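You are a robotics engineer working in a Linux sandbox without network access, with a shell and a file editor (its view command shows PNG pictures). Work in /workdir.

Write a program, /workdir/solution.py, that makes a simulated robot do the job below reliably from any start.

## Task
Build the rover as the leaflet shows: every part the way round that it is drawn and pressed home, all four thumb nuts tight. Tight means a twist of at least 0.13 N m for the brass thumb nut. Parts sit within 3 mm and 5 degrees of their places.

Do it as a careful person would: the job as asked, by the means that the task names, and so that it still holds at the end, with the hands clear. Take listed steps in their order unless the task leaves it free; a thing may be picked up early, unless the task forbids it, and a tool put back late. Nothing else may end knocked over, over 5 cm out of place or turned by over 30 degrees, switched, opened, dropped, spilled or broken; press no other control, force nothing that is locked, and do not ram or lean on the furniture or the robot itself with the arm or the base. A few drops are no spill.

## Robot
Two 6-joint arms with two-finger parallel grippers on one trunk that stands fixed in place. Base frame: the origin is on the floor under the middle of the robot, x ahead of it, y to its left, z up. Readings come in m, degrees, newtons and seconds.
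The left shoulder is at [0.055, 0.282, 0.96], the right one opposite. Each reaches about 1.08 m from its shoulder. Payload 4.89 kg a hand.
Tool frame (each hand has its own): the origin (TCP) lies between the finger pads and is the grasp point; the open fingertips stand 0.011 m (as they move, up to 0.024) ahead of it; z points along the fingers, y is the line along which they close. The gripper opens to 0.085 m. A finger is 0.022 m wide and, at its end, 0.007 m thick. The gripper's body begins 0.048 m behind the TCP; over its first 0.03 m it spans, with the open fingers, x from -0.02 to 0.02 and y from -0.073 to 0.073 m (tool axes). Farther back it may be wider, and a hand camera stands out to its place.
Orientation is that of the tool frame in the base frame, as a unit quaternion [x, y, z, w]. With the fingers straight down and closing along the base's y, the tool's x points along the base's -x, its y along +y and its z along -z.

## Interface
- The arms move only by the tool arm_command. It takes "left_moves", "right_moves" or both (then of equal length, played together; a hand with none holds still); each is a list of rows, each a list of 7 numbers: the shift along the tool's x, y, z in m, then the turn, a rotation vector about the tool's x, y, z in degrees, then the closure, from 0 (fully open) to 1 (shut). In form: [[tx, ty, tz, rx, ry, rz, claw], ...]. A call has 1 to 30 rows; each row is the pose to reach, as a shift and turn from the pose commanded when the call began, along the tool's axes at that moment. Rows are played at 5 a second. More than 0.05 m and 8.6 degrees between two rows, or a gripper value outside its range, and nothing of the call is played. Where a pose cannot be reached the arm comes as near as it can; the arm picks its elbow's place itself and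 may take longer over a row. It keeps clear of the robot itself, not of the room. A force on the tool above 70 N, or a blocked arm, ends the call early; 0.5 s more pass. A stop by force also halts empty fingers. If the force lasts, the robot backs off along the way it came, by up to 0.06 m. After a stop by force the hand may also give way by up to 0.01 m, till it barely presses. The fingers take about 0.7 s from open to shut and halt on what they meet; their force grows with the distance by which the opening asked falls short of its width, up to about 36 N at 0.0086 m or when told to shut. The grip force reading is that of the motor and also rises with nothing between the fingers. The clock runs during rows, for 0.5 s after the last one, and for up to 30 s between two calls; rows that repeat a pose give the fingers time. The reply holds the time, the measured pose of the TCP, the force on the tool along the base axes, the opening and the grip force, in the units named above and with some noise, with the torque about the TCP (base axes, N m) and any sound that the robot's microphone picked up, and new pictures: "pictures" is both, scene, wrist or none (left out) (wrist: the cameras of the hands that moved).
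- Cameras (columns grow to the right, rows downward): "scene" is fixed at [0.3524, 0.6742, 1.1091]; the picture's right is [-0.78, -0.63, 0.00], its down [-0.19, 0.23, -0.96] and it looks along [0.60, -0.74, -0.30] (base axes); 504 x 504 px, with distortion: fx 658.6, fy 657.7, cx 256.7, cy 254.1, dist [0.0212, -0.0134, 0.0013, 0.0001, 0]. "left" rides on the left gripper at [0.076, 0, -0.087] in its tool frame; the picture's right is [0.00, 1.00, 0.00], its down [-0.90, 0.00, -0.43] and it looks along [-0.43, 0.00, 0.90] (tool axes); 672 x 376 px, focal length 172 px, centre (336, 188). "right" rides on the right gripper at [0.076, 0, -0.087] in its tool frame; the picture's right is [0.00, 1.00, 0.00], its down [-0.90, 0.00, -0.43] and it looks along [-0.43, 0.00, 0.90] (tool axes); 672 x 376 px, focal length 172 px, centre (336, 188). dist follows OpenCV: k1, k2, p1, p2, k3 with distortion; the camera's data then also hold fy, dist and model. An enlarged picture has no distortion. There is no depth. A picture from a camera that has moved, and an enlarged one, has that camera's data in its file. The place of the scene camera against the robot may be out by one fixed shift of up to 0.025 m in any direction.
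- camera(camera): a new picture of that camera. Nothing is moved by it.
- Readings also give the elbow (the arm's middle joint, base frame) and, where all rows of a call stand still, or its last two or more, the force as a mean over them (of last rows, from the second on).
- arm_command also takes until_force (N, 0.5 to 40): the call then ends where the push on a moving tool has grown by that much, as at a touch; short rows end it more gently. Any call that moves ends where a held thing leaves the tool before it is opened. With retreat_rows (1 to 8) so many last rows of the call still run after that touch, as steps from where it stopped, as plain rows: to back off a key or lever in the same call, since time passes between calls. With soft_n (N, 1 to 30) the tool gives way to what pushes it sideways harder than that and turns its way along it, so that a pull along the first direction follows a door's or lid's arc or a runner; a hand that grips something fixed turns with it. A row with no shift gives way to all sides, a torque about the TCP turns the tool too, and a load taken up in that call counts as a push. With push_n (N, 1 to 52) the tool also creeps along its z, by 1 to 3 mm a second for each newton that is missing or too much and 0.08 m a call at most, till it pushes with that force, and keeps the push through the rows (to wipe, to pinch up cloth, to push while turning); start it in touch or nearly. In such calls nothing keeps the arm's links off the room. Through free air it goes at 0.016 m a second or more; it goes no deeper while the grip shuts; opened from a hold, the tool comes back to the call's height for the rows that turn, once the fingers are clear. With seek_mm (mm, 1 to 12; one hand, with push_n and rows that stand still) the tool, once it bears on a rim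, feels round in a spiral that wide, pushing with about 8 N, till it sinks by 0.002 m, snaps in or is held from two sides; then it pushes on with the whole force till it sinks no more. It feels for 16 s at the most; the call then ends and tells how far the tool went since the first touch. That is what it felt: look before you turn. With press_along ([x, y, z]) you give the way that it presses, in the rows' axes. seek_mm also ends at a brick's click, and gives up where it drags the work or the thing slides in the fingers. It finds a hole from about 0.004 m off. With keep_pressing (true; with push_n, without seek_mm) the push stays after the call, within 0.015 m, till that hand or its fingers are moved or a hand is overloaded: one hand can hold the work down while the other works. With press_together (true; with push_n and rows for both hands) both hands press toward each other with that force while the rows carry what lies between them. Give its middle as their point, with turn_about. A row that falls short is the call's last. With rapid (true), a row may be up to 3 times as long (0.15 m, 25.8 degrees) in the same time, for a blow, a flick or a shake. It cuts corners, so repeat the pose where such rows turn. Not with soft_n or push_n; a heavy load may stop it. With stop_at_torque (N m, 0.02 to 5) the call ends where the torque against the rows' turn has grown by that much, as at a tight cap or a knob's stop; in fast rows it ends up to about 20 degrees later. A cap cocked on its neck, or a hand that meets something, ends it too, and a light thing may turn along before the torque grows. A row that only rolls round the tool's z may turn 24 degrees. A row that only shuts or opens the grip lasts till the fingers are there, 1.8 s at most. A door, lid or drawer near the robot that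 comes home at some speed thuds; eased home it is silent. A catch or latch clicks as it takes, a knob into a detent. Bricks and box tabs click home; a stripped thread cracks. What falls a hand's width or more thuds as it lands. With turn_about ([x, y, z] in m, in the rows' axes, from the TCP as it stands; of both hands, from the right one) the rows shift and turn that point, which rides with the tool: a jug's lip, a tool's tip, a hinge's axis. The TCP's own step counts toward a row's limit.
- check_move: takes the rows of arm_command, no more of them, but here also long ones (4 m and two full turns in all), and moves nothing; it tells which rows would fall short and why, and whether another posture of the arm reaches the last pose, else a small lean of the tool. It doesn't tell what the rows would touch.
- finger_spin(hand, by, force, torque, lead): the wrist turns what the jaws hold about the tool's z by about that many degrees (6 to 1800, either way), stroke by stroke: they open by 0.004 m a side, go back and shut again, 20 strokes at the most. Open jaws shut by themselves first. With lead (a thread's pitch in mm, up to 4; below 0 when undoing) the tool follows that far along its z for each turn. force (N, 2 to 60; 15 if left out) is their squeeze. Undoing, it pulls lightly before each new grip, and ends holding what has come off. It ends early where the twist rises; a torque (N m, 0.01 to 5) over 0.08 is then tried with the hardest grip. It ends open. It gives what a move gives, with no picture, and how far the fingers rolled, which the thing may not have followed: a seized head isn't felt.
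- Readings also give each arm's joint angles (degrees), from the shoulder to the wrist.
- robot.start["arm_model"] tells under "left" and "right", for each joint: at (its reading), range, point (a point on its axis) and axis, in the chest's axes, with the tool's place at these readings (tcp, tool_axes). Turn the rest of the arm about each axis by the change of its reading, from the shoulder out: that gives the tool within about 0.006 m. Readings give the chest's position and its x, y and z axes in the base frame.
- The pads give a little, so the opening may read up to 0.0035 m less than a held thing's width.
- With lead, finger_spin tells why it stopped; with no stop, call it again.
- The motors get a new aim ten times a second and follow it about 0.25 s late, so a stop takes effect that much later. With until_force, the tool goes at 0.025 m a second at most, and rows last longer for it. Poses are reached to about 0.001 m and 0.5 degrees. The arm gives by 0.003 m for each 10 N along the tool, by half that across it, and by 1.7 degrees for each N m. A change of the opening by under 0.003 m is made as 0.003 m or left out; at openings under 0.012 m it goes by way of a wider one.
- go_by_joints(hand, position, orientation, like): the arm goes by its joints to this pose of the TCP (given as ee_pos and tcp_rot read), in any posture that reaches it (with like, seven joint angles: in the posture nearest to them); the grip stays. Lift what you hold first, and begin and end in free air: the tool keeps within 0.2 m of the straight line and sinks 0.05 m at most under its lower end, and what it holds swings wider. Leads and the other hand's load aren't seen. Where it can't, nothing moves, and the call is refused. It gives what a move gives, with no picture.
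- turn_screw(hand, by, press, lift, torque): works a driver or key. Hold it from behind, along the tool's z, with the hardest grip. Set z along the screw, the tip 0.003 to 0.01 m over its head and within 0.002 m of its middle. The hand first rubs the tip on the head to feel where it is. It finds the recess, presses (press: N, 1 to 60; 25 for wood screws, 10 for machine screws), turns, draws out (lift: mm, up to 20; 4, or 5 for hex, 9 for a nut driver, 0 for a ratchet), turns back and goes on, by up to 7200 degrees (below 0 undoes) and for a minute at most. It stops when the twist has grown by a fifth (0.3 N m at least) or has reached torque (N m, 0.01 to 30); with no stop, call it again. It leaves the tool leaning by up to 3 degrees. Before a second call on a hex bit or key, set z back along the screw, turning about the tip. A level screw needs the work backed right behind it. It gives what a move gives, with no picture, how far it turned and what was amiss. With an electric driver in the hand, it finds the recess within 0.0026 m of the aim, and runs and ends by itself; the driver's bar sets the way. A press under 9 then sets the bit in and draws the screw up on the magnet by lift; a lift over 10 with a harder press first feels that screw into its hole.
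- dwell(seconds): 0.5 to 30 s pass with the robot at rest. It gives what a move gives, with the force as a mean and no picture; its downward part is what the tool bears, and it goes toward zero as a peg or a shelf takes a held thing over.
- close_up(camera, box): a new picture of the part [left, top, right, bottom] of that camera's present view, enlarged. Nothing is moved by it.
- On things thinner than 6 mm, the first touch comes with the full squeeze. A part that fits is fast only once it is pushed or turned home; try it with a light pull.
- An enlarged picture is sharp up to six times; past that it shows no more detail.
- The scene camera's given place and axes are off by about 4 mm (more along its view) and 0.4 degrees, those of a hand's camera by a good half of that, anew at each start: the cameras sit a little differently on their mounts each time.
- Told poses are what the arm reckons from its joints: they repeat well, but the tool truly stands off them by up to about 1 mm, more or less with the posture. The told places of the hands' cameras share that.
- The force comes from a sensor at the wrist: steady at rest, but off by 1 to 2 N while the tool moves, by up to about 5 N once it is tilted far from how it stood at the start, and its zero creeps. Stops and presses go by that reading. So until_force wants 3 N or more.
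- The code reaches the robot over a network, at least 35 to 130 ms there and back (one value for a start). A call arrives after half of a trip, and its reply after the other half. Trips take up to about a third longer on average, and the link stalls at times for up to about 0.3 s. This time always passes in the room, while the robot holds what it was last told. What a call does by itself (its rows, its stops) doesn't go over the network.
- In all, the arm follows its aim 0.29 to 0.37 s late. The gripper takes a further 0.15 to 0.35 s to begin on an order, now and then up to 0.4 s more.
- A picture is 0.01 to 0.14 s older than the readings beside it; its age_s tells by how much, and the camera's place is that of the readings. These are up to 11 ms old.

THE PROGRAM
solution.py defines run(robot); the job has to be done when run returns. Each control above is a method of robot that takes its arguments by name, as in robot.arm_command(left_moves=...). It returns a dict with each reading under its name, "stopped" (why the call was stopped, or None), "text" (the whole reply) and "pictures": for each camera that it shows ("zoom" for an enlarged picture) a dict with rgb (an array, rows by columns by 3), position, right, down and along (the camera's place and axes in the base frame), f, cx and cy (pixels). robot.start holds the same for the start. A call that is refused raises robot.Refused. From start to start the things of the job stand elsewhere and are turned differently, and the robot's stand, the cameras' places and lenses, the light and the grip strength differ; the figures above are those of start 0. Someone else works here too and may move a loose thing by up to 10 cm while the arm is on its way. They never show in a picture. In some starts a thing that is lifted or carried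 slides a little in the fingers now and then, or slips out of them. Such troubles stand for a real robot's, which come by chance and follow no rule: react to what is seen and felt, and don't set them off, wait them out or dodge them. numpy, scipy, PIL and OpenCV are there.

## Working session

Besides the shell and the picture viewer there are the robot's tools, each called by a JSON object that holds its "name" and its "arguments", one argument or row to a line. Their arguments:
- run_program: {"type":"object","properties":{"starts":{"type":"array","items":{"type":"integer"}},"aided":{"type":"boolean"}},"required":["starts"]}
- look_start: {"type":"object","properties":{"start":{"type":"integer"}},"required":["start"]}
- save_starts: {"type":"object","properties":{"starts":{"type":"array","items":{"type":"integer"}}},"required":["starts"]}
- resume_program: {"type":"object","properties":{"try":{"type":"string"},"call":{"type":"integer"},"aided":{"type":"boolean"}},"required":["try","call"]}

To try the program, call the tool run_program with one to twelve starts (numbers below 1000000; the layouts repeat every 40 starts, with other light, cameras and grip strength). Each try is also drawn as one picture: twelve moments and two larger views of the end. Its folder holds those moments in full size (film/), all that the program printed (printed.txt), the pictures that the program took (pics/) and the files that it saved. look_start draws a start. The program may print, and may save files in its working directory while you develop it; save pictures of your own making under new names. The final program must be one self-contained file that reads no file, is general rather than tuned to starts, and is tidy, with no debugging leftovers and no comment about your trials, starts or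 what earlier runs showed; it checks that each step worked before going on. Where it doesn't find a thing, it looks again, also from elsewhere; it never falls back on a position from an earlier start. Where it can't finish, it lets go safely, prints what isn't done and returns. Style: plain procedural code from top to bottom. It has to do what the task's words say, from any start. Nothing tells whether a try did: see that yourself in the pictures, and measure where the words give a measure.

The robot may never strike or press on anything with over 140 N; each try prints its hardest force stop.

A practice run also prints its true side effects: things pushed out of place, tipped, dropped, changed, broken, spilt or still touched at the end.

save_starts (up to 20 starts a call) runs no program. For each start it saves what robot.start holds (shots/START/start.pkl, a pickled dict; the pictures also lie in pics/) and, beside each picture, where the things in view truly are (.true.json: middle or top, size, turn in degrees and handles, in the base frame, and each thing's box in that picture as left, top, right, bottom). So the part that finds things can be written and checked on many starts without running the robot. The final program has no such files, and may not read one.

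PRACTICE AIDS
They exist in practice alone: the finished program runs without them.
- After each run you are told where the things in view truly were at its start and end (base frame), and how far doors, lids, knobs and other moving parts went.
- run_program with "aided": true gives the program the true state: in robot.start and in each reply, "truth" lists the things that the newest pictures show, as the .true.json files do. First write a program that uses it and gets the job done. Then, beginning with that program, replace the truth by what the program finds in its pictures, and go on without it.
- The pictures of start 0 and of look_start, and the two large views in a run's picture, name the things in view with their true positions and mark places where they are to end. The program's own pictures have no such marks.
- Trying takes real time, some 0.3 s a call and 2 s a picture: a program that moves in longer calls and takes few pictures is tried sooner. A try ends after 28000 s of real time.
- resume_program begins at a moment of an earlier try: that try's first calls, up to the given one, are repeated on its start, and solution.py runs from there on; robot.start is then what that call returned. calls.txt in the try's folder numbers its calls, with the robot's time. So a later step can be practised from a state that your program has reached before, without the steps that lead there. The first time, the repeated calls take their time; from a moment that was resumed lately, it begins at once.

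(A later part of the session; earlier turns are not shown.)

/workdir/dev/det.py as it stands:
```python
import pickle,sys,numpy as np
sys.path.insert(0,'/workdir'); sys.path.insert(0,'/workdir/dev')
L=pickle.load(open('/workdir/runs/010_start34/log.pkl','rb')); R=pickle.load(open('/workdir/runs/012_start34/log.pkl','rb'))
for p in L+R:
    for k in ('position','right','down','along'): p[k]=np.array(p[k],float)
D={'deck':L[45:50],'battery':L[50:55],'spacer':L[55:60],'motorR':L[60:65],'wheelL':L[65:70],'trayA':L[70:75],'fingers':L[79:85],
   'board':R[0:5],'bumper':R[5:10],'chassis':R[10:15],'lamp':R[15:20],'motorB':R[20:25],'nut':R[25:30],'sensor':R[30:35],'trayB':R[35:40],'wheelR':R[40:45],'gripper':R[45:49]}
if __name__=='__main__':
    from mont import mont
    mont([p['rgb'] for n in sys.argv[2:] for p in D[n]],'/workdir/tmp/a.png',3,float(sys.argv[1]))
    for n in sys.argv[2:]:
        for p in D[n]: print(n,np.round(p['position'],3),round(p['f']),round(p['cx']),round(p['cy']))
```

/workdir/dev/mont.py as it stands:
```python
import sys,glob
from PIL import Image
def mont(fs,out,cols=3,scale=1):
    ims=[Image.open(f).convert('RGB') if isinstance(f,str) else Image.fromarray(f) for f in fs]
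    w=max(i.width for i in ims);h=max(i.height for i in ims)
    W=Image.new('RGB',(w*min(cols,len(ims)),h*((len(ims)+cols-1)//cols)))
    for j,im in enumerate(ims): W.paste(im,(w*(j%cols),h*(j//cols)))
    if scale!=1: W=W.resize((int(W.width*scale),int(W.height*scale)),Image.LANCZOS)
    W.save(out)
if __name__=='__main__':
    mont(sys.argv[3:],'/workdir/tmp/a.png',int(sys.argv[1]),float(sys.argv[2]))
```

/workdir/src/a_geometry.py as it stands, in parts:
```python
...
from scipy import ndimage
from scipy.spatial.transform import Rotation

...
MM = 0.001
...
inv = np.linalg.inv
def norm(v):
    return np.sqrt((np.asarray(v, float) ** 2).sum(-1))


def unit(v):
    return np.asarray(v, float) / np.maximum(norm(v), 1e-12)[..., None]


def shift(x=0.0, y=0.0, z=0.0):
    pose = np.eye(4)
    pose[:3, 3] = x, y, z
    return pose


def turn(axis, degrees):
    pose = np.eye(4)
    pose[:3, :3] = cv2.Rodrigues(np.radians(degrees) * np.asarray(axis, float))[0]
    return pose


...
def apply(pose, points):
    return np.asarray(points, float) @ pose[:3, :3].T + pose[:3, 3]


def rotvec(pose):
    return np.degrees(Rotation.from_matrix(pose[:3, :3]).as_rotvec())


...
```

View /workdir/tmp/a.png

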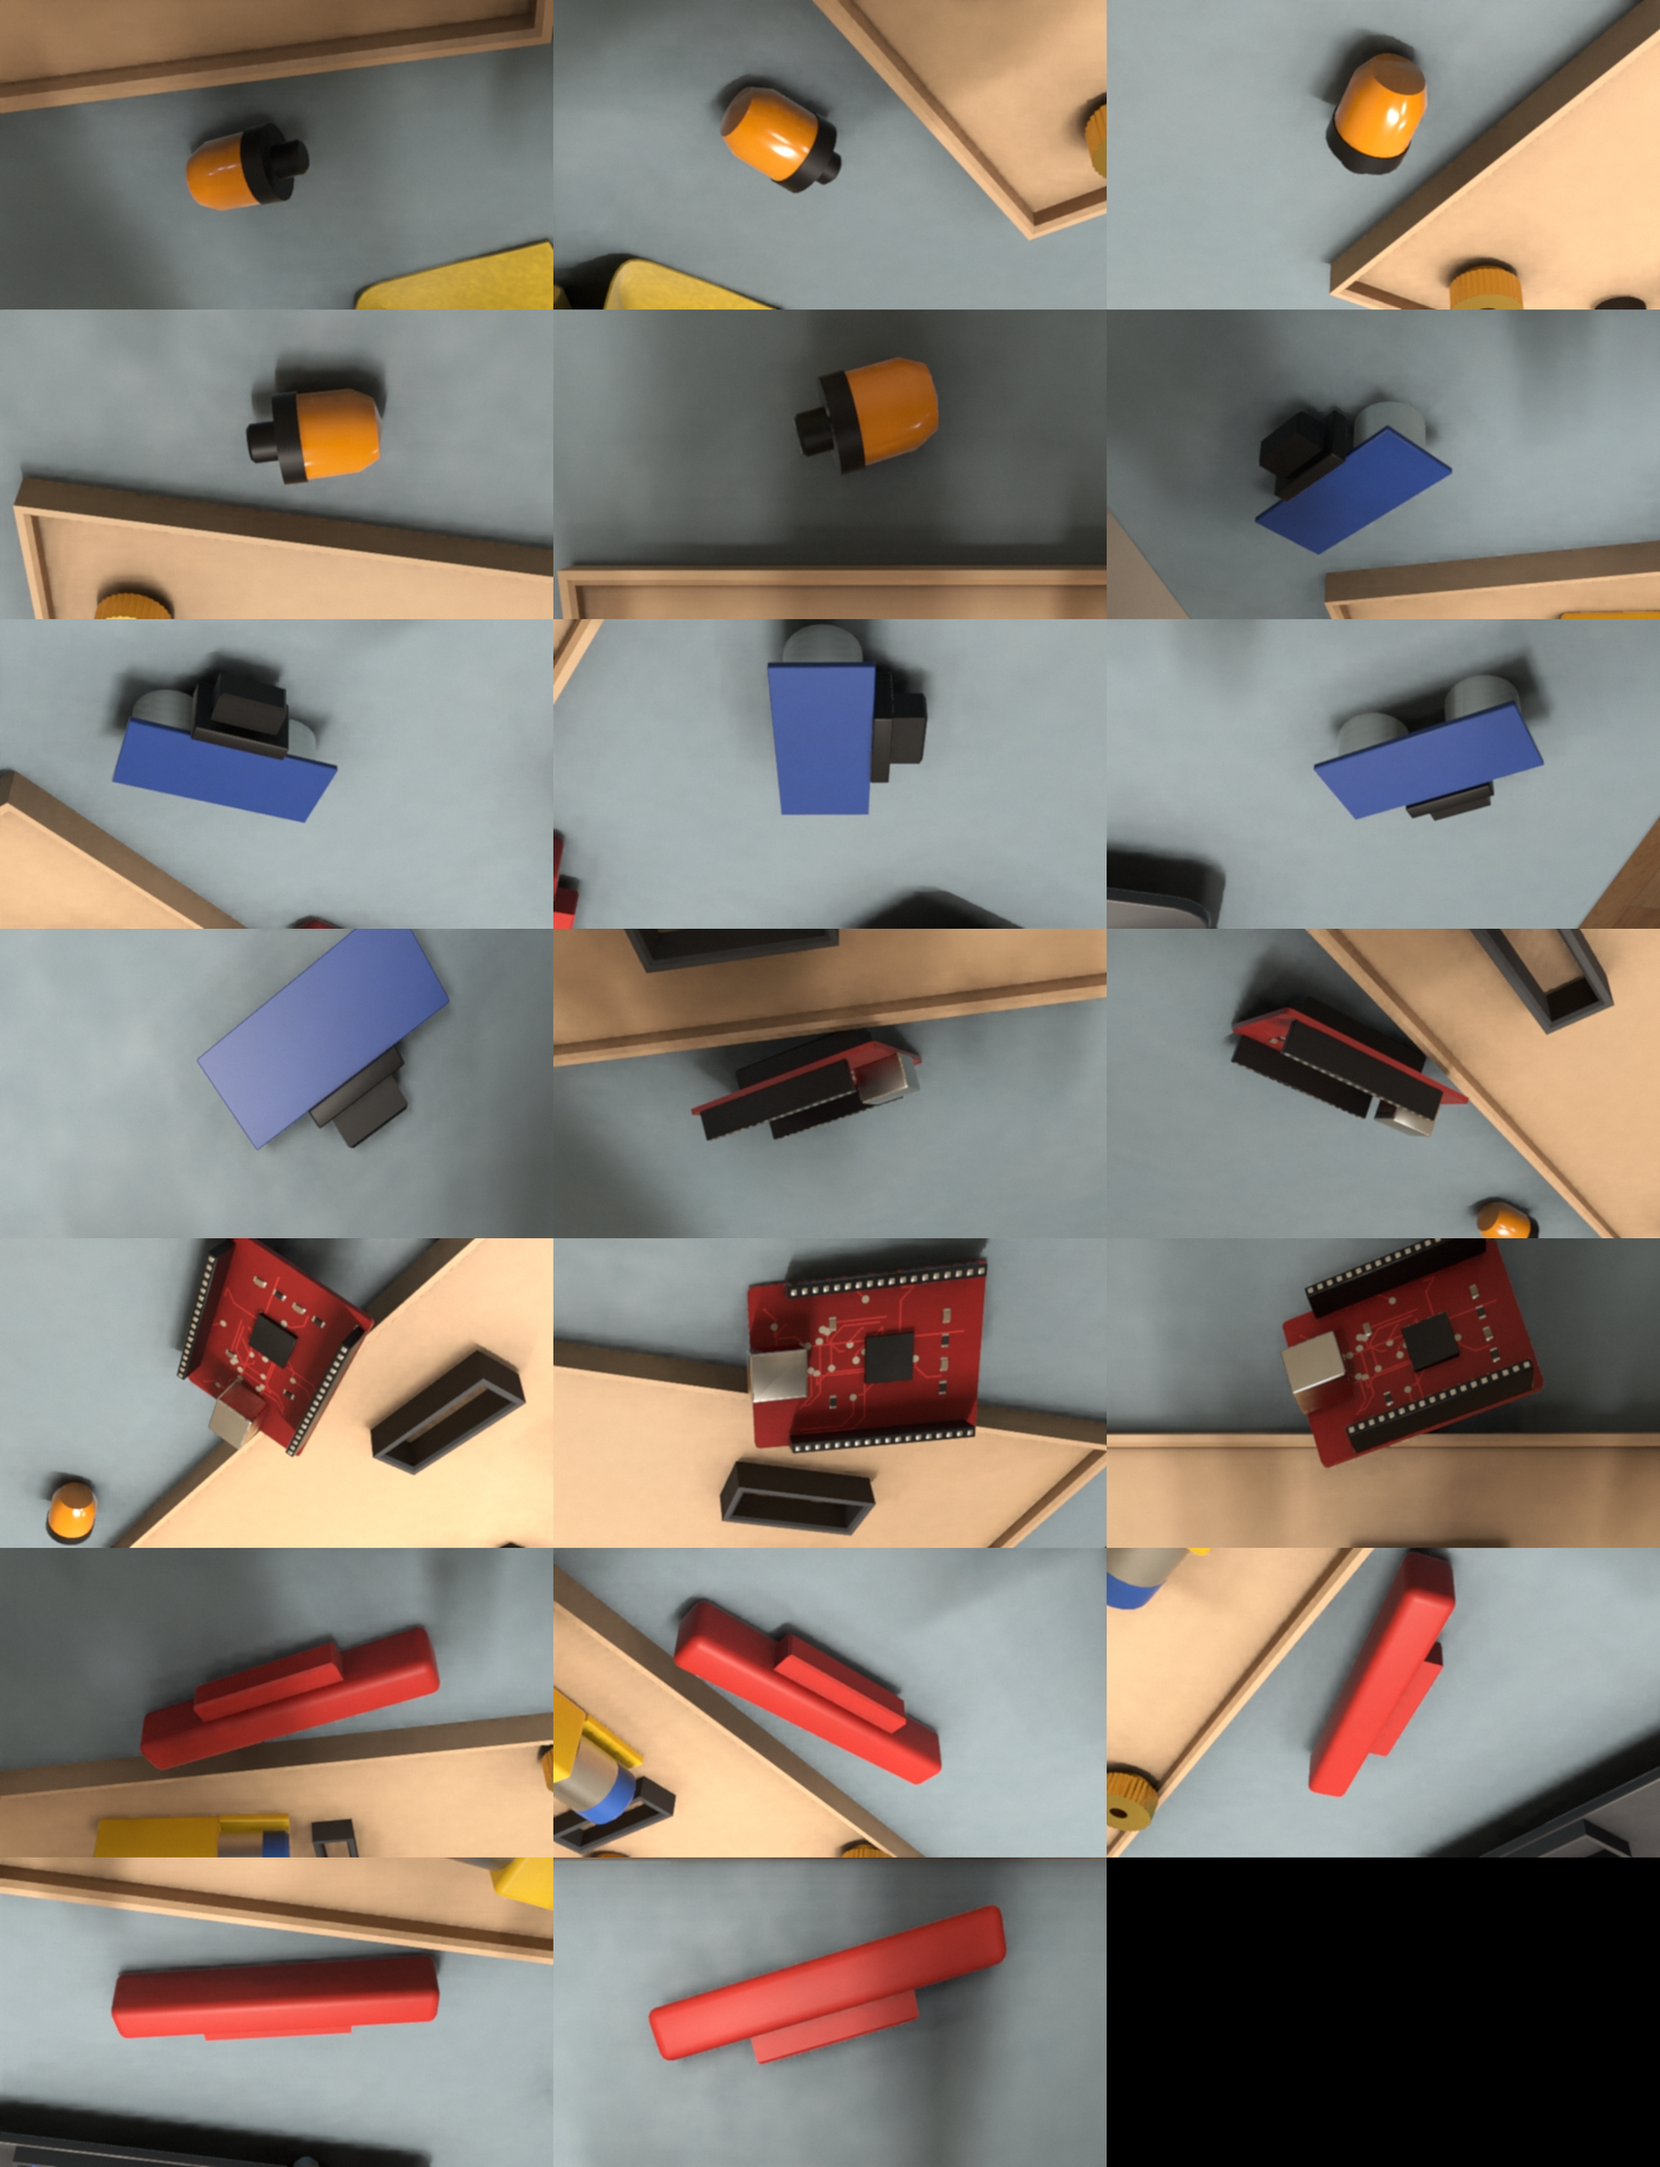

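```bash
cd /workdir; sed -i 's/^from scipy.spatial.transform import Rotation/from scipy.spatial import ConvexHull\nfrom scipy.spatial.transform import Rotation/' src/a_geometry.py
cat > src/b_solids.py <<'E'


# ---------------------------------------------------------------- shapes (sizes in mm)


def hull(colour, corners):
    """A convex solid: its faces, and its edges with the faces on either side."""
    corners = np.asarray(corners, float) * MM
    shell = ConvexHull(corners)
    planes, face = np.unique(np.round(shell.equations, 7), axis=0, return_inverse=True)
    own, opposite = np.nonzero(face[:, None] < face[shell.neighbors])
    sides = planes[np.stack([face[own], face[shell.neighbors[own, opposite]]], 1), :3]
    middle = (corners.min(0) + corners.max(0)) / 2
    return {
        "colour": colour,
        "corners": corners,
        "normals": planes[:, :3],
        "offsets": -planes[:, 3],
        "edges": shell.simplices[own[:, None], (opposite[:, None] + [1, 2]) % 3],
        "sides": sides,
        "crisp": (sides[:, 0] * sides[:, 1]).sum(1) < 0.6,
        "middle": middle,
        "radius": norm(corners - middle).max(),
    }


def block(colour, x, y, z, bevel=0.0):
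    """A box; each of x, y, z is a span, or a width about zero."""
    spans = np.array([(-v / 2, v / 2) if np.isscalar(v) else v for v in (x, y, z)], float)
    signs = np.array([[a, b, c] for a in (-1, 1) for b in (-1, 1) for c in (-1, 1)])
    half = abs(spans[:, 1] - spans[:, 0]) / 2
    insets = bevel * (1 - np.eye(3)) if bevel else np.zeros((1, 3))
    return hull(colour, np.vstack([spans.mean(1) + signs * (half - inset) for inset in insets]))


def rod(colour, profile, axis=2, at=(0, 0), facets=20):
    """A round solid about an axis, from (place along the axis, diameter) pairs."""
    around = np.linspace(0, 2 * np.pi, facets, endpoint=False)
    circle = np.stack([np.cos(around), np.sin(around)], 1) / (1 + np.cos(np.pi / facets))
    return hull(colour, np.vstack([np.insert(at + circle * width, axis, place, 1) for place, width in profile]))


def frame(colour, at, inner, wall, z):
    """Four walls round a rectangular socket."""
    (x, y), (a, b) = at, np.array(inner) / 2
    return [block(colour, (x + s * a, x + s * (a + wall)), (y - b - wall, y + b + wall), z) for s in (-1, 1)] + [
        block(colour, (x - a, x + a), (y + s * b, y + s * (b + wall)), z) for s in (-1, 1)
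    ]


def plate(colour, width, length, z, radius):
    """A flat plate with rounded corners."""
    arc = np.radians(np.linspace(0, 90, 5))
    quarter = np.stack([np.cos(arc), np.sin(arc)], 1) * radius + [width / 2 - radius, length / 2 - radius]
    return hull(colour, [[a * x, b * y, h] for x, y in quarter for a in (-1, 1) for b in (-1, 1) for h in z])


def cast(solids, origin, rays):
    """Where unit rays first meet the solids: distance, index of the solid (-1 for none) and face normal."""
    depth, which, facing = np.full(len(rays), np.inf), np.full(len(rays), -1), np.zeros((len(rays), 3))
    for index, solid in enumerate(solids):
        to_middle = solid["middle"] - origin
        near = np.flatnonzero(to_middle @ to_middle - (rays @ to_middle) ** 2 < solid["radius"] ** 2)
        if not len(near):
            continue
        slope = rays[near] @ solid["normals"].T + 1e-12
        reach = (solid["offsets"] - solid["normals"] @ origin) / slope
        entries = np.where(slope < 0, reach, -np.inf)
        entry = entries.max(1)
        hit = (entry > 0) & (entry < np.where(slope > 0, reach, np.inf).min(1)) & (entry < depth[near])
        depth[near[hit]], which[near[hit]] = entry[hit], index
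        facing[near[hit]] = solid["normals"][entries[hit].argmax(1)]
    return depth, which, facing
E
cat > dev/fit0.py <<'E'
"""parametric model fitting (development only)"""
import sys,glob
sys.path.insert(0,'/workdir'); sys.path.insert(0,'/workdir/dev')
exec(open('/workdir/src/a_geometry.py').read()); exec(open('/workdir/src/b_solids.py').read())
from mont import mont
def campose(p):
    T=np.eye(4); T[:3,0]=p['right'];T[:3,1]=p['down'];T[:3,2]=p['along'];T[:3,3]=p['position']
    u,s,vt=np.linalg.svd(T[:3,:3]); T[:3,:3]=u@vt
    return T
def twist(v):
    T=np.eye(4); T[:3,:3]=cv2.Rodrigues(np.asarray(v[3:],float))[0]; T[:3,3]=v[:3]; return T
def px(p,C,P):
    c=apply(inv(C),P); return np.stack([p['cx']+p['f']*c[:,0]/c[:,2],p['cy']+p['f']*c[:,1]/c[:,2]],1)
def samples(solids,eye,step,skip=()):
    out=[];off=0
    for k,s in enumerate(solids):
        a,b=s['corners'][s['edges'][:,0]],s['corners'][s['edges'][:,1]]
        front=np.einsum('eij,ej->ei',s['sides'],eye-a)>0
        keep=(front[:,0]!=front[:,1])|(s['crisp']&front[:,0])
        if s['colour'] not in skip:
          for e in np.flatnonzero(keep):
            n=int(max(1,round(norm(np.cross(b[e]-a[e],unit(a[e]-eye)))/step)))
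            for t in (np.arange(n)+.5)/n: out.append((off+s['edges'][e,0],off+s['edges'][e,1],t,front[e,0]!=front[e,1]))
        off+=len(s['corners'])
    out=np.array(out); ia,ib,t=out[:,0].astype(int),out[:,1].astype(int),out[:,2:3]
    V=np.vstack([s['corners'] for s in solids]); P=V[ia]*(1-t)+V[ib]*t; D=unit(V[ib]-V[ia])
    ray=unit(P-eye); side=unit(np.cross(ray,D))*0.12*MM
    d0,_,_=cast(solids,eye,ray); d1,w1,n1=cast(solids,eye,unit(P+side-eye)); d2,w2,n2=cast(solids,eye,unit(P-side-eye))
    col=np.array([s['colour'] for s in solids]+[''])
    with np.errstate(invalid='ignore'):
        same=(col[w1]==col[w2])&((n1*n2).sum(1)>0.6)&(abs(d1-d2)<1.0*MM)
    ok=(d0>norm(P-eye)-0.2*MM)&~same&~np.isin(col[w1],skip)&~np.isin(col[w2],skip)
    return ia[ok],ib[ok],t[ok]
def corners(solids): return np.vstack([s['corners'] for s in solids])
def strength(p,uv,n,R):
    s=np.arange(-R-1,R+1.01,0.5); tan=n[:,::-1]*[1,-1]
    im=p.setdefault('flt',cv2.GaussianBlur(p['rgb'].astype(np.float32),(0,0),0.7))
    prof=0
    for k in (-1.5,0,1.5):
        g=(uv[:,None]+k*tan[:,None]+n[:,None]*s[None,:,None]-0.5).astype(np.float32)
        prof=prof+cv2.remap(im,g[...,0],g[...,1],cv2.INTER_LINEAR,borderMode=cv2.BORDER_REPLICATE)/3
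    G=norm(prof[:,4:]-prof[:,:-4])/2
    return s[2:-2],G
def peaks(s,G,d,sig):
    pk=np.zeros_like(G); m=(G[:,1:-1]>=G[:,:-2])&(G[:,1:-1]>G[:,2:]); pk[:,1:-1]=m*np.minimum(G[:,1:-1],25)
    sc=pk*np.exp(-0.5*((s[None]-d[:,None])/sig)**2); j=np.clip(sc.argmax(1),1,len(s)-2); i=np.arange(len(G))
    a,b,c=G[i,j-1],G[i,j],G[i,j+1]
    return s[j]+0.5*np.clip(0.5*(a-c)/np.minimum(a-2*b+c,-1e-6),-1,1), np.clip((pk[i,j]-1.0)/8,0,1)
CAM={'left':np.eye(4),'right':np.eye(4)}
def cam(p,CAM=CAM): return campose(p)@CAM[p['hand']]
def pfit(jobs,par,free,Rs=(14,8,5,3,3),calib=(),skip=(),say=True):
    """jobs: list of dict(build,pose,pics)"""
    for R in Rs:
        data=[]
        for j in jobs:
            sol=j['build'](par); V=corners(sol); dV=[]
            for k in free:
                q=dict(par); q[k]+=0.01; dV.append((corners(j['build'](q))-V)/0.01)
            for p in j['pics']:
                C=cam(p); eye=apply(inv(j['pose']),C[:3,3]); dist=norm(eye)
                ia,ib,t=samples(sol,eye,5*dist/p['f'],skip)
                P=V[ia]*(1-t)+V[ib]*t; uv=px(p,C,apply(j['pose'],P)); tg=unit(px(p,C,apply(j['pose'],P+1e-4*unit(V[ib]-V[ia])))-uv)
                ok=(uv>4).all(1)&(uv<np.array(p['rgb'].shape[1::-1])-4).all(1)
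                if not ok.any(): continue
                n=tg[:,::-1]*[1,-1]; s,G=strength(p,uv[ok],n[ok],R)
                data.append(dict(j=j,p=p,P=P[ok],dP=np.array([(d[ia]*(1-t)+d[ib]*t)[ok] for d in dV]).reshape(len(free),ok.sum(),3),uv=uv[ok],n=n[ok],s=s,G=G))
        nf=len(free); x=np.zeros(nf+6*len(jobs)+6*len(calib)); eps=np.r_[np.full(nf,.01),np.full(len(x)-nf,1e-5)]
        def ids(d):
            k=[i for i,j in enumerate(jobs) if j is d['j']][0]; l=list(range(nf))+list(range(nf+6*k,nf+6*k+6))
            if d['p']['hand'] in calib: o=nf+6*len(jobs)+6*calib.index(d['p']['hand']); l+=list(range(o,o+6))
            return l
        def off(d,y):
            C=cam(d['p']); 
            if len(y)>nf+6: C=C@twist(y[nf+6:])
            P=d['P']+np.einsum('k,knj->nj',y[:nf],d['dP'])
            return ((px(d['p'],C,apply(d['j']['pose']@twist(y[nf:nf+6]),P))-d['uv'])*d['n']).sum(1)
        for d in data:
            d['l']=ids(d); y=np.zeros(len(d['l'])); e=eps[d['l']]
            d['J']=np.stack([off(d,y+np.eye(len(y))[i]*e[i])/e[i] for i in range(len(y))],1)-off(d,y)[:,None]/e
        pri=np.r_[np.full(nf,1/1.0),np.concatenate([j.get('prior',[1/.01]*3+[1/.1]*3) for j in jobs]),np.tile([1/.002]*3+[1/.005]*3,len(calib))]**2
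        for sig in np.geomspace(R*0.7,max(1,R/5),6):
            H=np.diag(pri); g=-pri*x; res=[]
            for d in data:
                cur=d['J']@x[d['l']]; q,w=peaks(d['s'],d['G'],cur,sig); r=q-cur; w=w/(1+(r/(0.5*sig))**2)**2
                H[np.ix_(d['l'],d['l'])]+=d['J'].T@(d['J']*w[:,None]); g[d['l']]+=d['J'].T@(w*r); res.append(r)
            x=x+np.linalg.solve(H,g)
        for i,k in enumerate(free): par[k]+=x[i]
        for i,j in enumerate(jobs): j['pose']=j['pose']@twist(x[nf+6*i:nf+6*i+6])
        for i,h in enumerate(calib): o=nf+6*len(jobs)+6*i; CAM[h]=CAM[h]@twist(x[o:o+6])
    if say:
        r=np.concatenate(res); sd=np.sqrt(np.diag(inv(H)))
        print('med|r| %.2f in1px %.2f'%(np.median(abs(r)),(abs(r)<1).mean()),' '.join('%s=%.2f(%.2f)'%(k,par[k],sd[i]) for i,k in enumerate(free)))
        for j in jobs: print(' pose',np.round(j['pose'][:3,3]*1e3,1),np.round(Rotation.from_matrix(j['pose'][:3,:3]).as_euler('ZXY',degrees=True),2))
        for h in calib: print(' cam',h,np.round(CAM[h][:3,3]*1e3,2),np.round(rotvec(CAM[h]),2))
def overlay(sol,pose,p,k=1.0,crop=None):
    C=cam(p); eye=apply(inv(pose),C[:3,3]); ia,ib,t=samples(sol,eye,3*norm(eye)/p['f']/k); V=corners(sol)
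    uv=px(p,C,apply(pose,V[ia]*(1-t)+V[ib]*t)); im=p['rgb']
    if crop is not None:
        lo=np.maximum(uv.min(0)-crop,0).astype(int); hi=(uv.max(0)+crop).astype(int); im=im[lo[1]:hi[1],lo[0]:hi[0]]; uv=uv-lo
    im=cv2.resize(im,None,fx=k,fy=k,interpolation=cv2.INTER_CUBIC)
    for u,v in (uv*k).astype(int):
        if 0<=v<im.shape[0] and 0<=u<im.shape[1]: im[v,u]=(0,255,0)
    return im
def show(jobs,par,k=1.5,cols=5,crop=12):
    mont([overlay(j['build'](par),j['pose'],p,k,crop) for j in jobs for p in j['pics']],'/workdir/tmp/a.png',cols,1)
def at(x,y,z,yaw=0,rx=0,ry=0): return shift(x,y,z)@turn(Z,yaw)@turn(X,rx)@turn(Y,ry)
E
cat > dev/m1.py <<'E'
from fit0 import *
from det import D
def battery(p):
    w,h,b=p['bw']/2,p['bh']/2,p['bb']
    def sect(y,i): return [[s*(w-i-u),y,h+t*(h-i-v)] for s in(-1,1) for t in(-1,1) for u,v in((b,0),(0,b))]
    return [hull('orange',sect(p['by1'],0)+sect(24-b,0)+sect(24,b)),hull('black',sect(p['by1'],0)+sect(p['by0']+b,0)+sect(p['by0'],b)),
      rod('steel',[(p['by0']-p['bt'],p['bt1']),(p['by0'],p['bt1'])],1,(6.2,h),12),rod('steel',[(p['by0']-p['bt'],p['bt2']),(p['by0'],p['bt2'])],1,(-6.2,h),12)]
def motor(side):
  def f(p):
    return [block('yellow',p['mw'],(p['my1'],33),(0,p['mh']),p['mb']),block('yellow',p['mpw'],(p['mpy'],p['my1']),(0,p['mph']),0.5),
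      rod('steel',[(p['my2'],p['md']),(p['my1'],p['md'])],1,(0,p['mz'])),rod('red',[(p['my3'],p['md']-2.5),(p['my3']+1.5,p['md']),(p['my2'],p['md'])],1,(0,p['mz'])),
      rod('black',[(side*p['mw']/2,p['mhd']),(side*(p['mw']/2+.05),p['mhd'])],0,(p['mhy'],p['mhz']))]
  return f
def spacer(p):
    return [rod('white',[(0,p['sd']),(p['sh'],p['sd'])]),rod('black',[(p['sh'],p['sb']),(p['sh']+.02,p['sb'])])]
par=dict(bw=26,bh=17,bb=0.9,by1=-15,by0=-24,bt=3,bt1=8,bt2=5.5,mw=19,my1=-7,mh=22.4,mb=.9,mpw=18,mpy=-33,mph=3,my2=-24,md=18,mz=12,my3=-33,mhd=6,mhy=18,mhz=11,sd=12,sh=28,sb=7)
jobs=[dict(build=battery,pose=at(.543,.36,.745,91),pics=D['battery']),dict(build=motor(1),pose=at(.529,.242,.745,91),pics=D['motorR'][:1]+D['motorR'][2:]),dict(build=motor(-1),pose=at(.592,-.159,.745,82),pics=D['motorB'])]
if __name__=='__main__':
    pfit(jobs,par,[],Rs=(20,14),calib=('left','right'))
    pfit(jobs,par,[k for k in par if k[0]!='s'],Rs=(14,10,8,5,3,3),calib=('left','right'))
    show(jobs,par,1.3)
E
cd dev; time python m1.py
```

```text
med|r| 0.85 in1px 0.54 
 pose [541.3 359.6 744.3] [90.18  4.38  0.46]
 pose [528.6 241.8 745.3] [90.61 -0.13 -0.  ]
 pose [ 593.5 -159.5  744.4] [82.13  0.19  0.38]
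 cam left [-1.15 -1.47  1.92] [-0.01  0.03 -0.27]
 cam right [-0.12  3.67  1.26] [0.7  0.19 0.04]
med|r| 0.36 in1px 0.78 bw=26.27(0.09) bh=18.17(0.14) bb=1.87(0.07) by1=-14.14(0.14) by0=-24.19(0.15) bt=2.83(0.13) bt1=7.97(0.37) bt2=4.72(0.28) mw=18.91(0.07) my1=-8.92(0.14) mh=22.59(0.12) mb=0.99(0.06) mpw=19.12(0.14) mpy=-32.83(0.23) mph=2.97(0.16) my2=-24.04(0.18) md=18.57(0.07) mz=11.96(0.08) my3=-33.01(0.20) mhd=5.65(0.09) mhy=19.87(0.08) mhz=10.99(0.10)
 pose [541.2 359.8 743.5] [9.047e+01 4.100e+00 7.000e-02]
 pose [528.4 242.  745. ] [ 9.081e+01  8.000e-02 -1.800e-01]
 pose [ 593.3 -159.7  744.8] [8.227e+01 3.000e-02 1.010e+00]
 cam left [-2.63 -0.66  2.1 ] [ 0.25  0.46 -0.08]
 cam right [1.87 2.56 0.31] [ 0.28 -0.35 -0.11]
real	0m6.244s
user	0m5.591s
sys	0m0.621s
```

View /workdir/tmp/a.png

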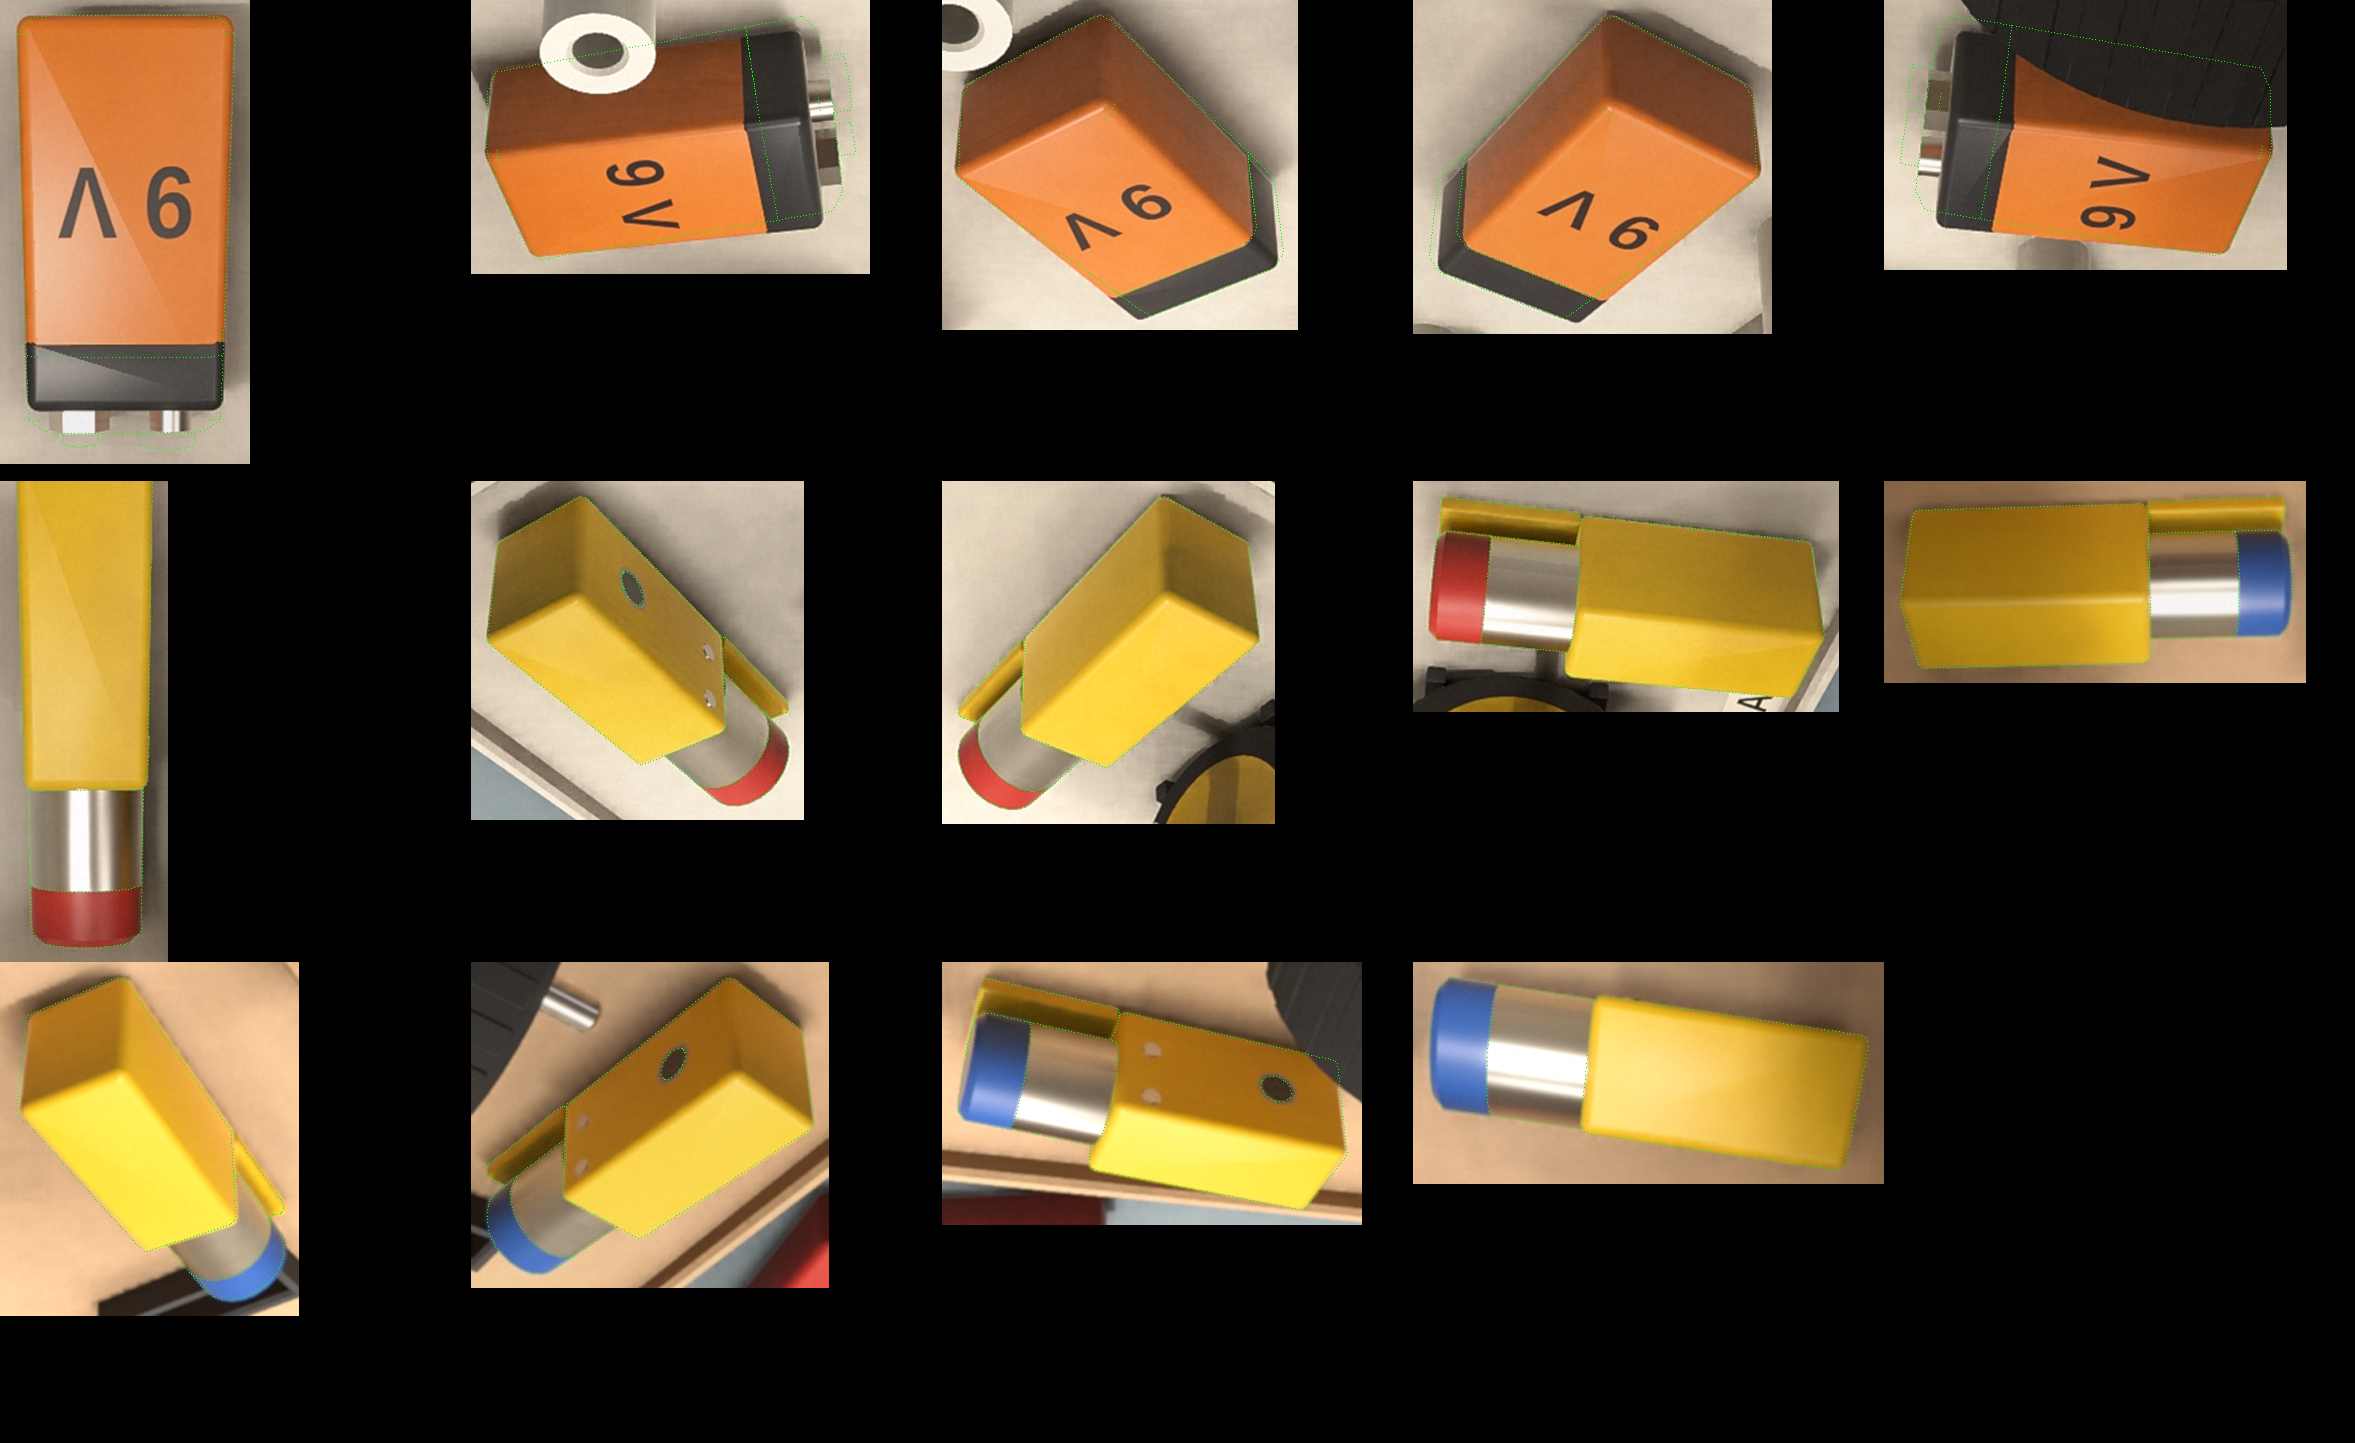

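```bash
cd /workdir/dev; cat > m2.py <<'E'
from m1 import *
import pickle
def ray(p,u,v):
    C=cam(p); return C[:3,3],unit(C[:3,:3]@[(u-p['cx'])/p['f'],(v-p['cy'])/p['f'],1])
def onz(p,u,v,z):
    o,d=ray(p,u,v); return o+d*(z-o[2])/d[2]
def tri(*obs):
    A=np.zeros((3,3));b=np.zeros(3)
    for p,u,v in obs:
        o,d=ray(p,u,v); M=np.eye(3)-np.outer(d,d); A+=M;b+=M@o
    return np.linalg.solve(A,b)
def frm(o,x=None,y=None,z=None):
    T=np.eye(4)
    if x is None: z=unit(z); x=unit(np.cross(y,z)); y=np.cross(z,x)
    elif y is None: z=unit(z); y=unit(np.cross(z,x)); x=np.cross(y,z)
    else: x=unit(x); z=unit(np.cross(x,y)); y=np.cross(z,x)
    T[:3,:3]=np.stack([x,y,z],1);T[:3,3]=o;return T
m=lambda u,v,c,r:((u-560*c)/.8335,(v-313.3*r)/.8335)
def lamp(p):
    return [rod('black',[(-p['lp'],p['lpd']-1.4),(-p['lp']+.7,p['lpd']),(0,p['lpd'])]),rod('black',[(0,p['lfd']),(p['lf'],p['lfd'])]),
      rod('orange',[(p['lf'],p['ld1']),(p['lz2'],p['ld2']),(p['lz3'],p['ld3'])])]
def sensor(p):
    # origin: underside of flange; eyes toward +y
    return [block('black',p['spw'],p['spt'],(-p['sp'],0),.4),block('black',p['sfw'],p['sft'],(0,p['sf']),.3),
      block('blue',p['sw'],(p['sy0'],p['sy1']),(p['sf'],p['sz']))]+[rod('grey',[(p['sy1'],p['sed']),(p['sy2'],p['sed'])],1,(s*p['sex'],p['sez'])) for s in(-1,1)]
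def board(p):
    # origin: underside of pcb; usb toward -y
    return [plate('red',p['dw'],p['dl'],(0,p['dt']),1.5),block('black',p['dpw'],p['dpl'],(-p['dp'],0)),block('steel',p['duw'],(p['du0'],p['du1']),(p['dt'],p['duz']),.3),block('black',p['dcw'],(p['dc0'],p['dc1']),(p['dt'],p['dcz']))]+\
      [block('black',(s*p['dh0'],s*p['dh1']),(p['dhy0'],p['dhy1']),(p['dt'],p['dhz'])) for s in(-1,1)]
def bumper(p):
    return [block('red',p['ul'],p['uw'],(0,p['uh']),p['ub']),block('red',p['utl'],p['utw'],(-p['ut'],0),.3)]
def nut(p):
    return [rod('brass',[(0,p['nd']),(p['nh'],p['nd'])]),rod('black',[(p['nh'],p['nb']),(p['nh']+.02,p['nb'])])]
def wheel(p):
    # axis x; origin at tyre middle; axle toward -x
    return [rod('black',[(-p['ww'],p['wd0']),(-p['ww1'],p['wd']),(p['ww1'],p['wd']),(p['ww'],p['wd0'])],0,facets=36),
      rod('yellow',[(-p['wr'],p['wrd']),(p['wr2'],p['wrd'])],0,facets=28),rod('yellow',[(-p['wh'],p['whd']),(-p['wr'],p['whd'])],0),
      rod('steel',[(-p['wa'],p['wad']-1.6),(-p['wa']+.8,p['wad']),(-p['wh'],p['wad'])],0)]
par.update(by0=-21,by1=-13,lp=6,lpd=8,lfd=18,lf=4.5,ld1=17,lz2=14,ld2=16,lz3=19,ld3=10,spw=14,spt=8,sp=7,sfw=22,sft=14,sf=3,sw=45,sy0=-5,sy1=-3.4,sz=21,sed=15,sy2=8,sex=12.5,sez=12,
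  dw=42,dl=58,dt=1.6,dpw=10,dpl=40,dp=7,duw=12,du0=-30,du1=-16,duz=12.5,dcw=11,dc0=-1,dc1=10,dcz=3.5,dh0=17,dh1=20,dhy0=-19,dhy1=27,dhz=10,
  ul=84,uw=15,uh=12,ub=1.2,utl=40,utw=8,ut=6,nd=19.5,nh=11,nb=5,ww=10,wd0=50,ww1=8,wd=56,wr=10.2,wr2=10.2,wrd=40,wh=14.5,whd=9,wa=26,wad=5)
a,b=onz(D['lamp'][4],*m(940,410,1,1),.749),onz(D['lamp'][4],*m(810,440,1,1),.749); lampT=frm(b+unit(a-b)*.006,y=Z,z=a-b)
a,b,c=[onz(D['sensor'][4],*m(u,v,0,3),.753) for u,v in((200,1073),(261,1163),(454,1013))]; print('sensor',norm(a-b),norm(b-c)); sensT=frm((b+c)/2-unit(a-b)*.003-Z*.005,y=-Z,z=a-b)
a,b,c=[tri((D['board'][3],*m(*p,1,4)),(D['board'][4],*m(*q,2,4))) for p,q in(((757,1301),(1298,1338)),((765,1464),(1341,1484)),((988,1455),(1562,1403)))]; print('board',norm(a-b),norm(b-c)); boardT=frm((a+c)/2,x=b-a,y=c-b)
if boardT[2,2]<0: boardT=frm((a+c)/2,x=a-b,y=c-b)
boardT=boardT@shift(0,0,-.0016)
J=dict(battery=jobs[0],motorR=jobs[1],motorB=jobs[2],lamp=dict(build=lamp,pose=lampT,pics=D['lamp']),sensor=dict(build=sensor,pose=sensT,pics=D['sensor']),board=dict(build=board,pose=boardT,pics=D['board']),
  bumper=dict(build=bumper,pose=at(.633,-.09,.7475,15,-90)@shift(0,0,-.003),pics=D['bumper']),nut=dict(build=nut,pose=at(.667,-.216,.745),pics=D['nut']),spacer=dict(build=spacer,pose=at(.604,.367,.745),pics=D['spacer']),
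  wheelL=dict(build=wheel,pose=at(.543,.283,.773,89)@shift(.008),pics=D['wheelL']),wheelR=dict(build=wheel,pose=at(.557,-.208,.773,-92)@shift(.008),pics=D['wheelR']))
par.update(my1=-9,mh=22.5,mpw=19,md=18.6,mhy=20,mhd=5.65)
if __name__=='__main__':
    CAM['left']=shift(-.0026,-.0007,.002)@turn(unit([.25,.46,-.08]),.53); CAM['right']=shift(.0019,.0026,.0003)@turn(unit([.28,-.35,-.11]),.46)
    js=[J[k] for k in ('lamp','sensor','board','bumper','nut','spacer','wheelL','wheelR')]
    mont([overlay(j['build'](par),j['pose'],p,1,20) for j in js for p in j['pics'][::2]],'/workdir/tmp/a.png',6,.75)
E
python m2.py
```

```text
sensor 0.019657212187756918 0.044442343490387094
board 0.04204301291273732 0.056793175053935316
```

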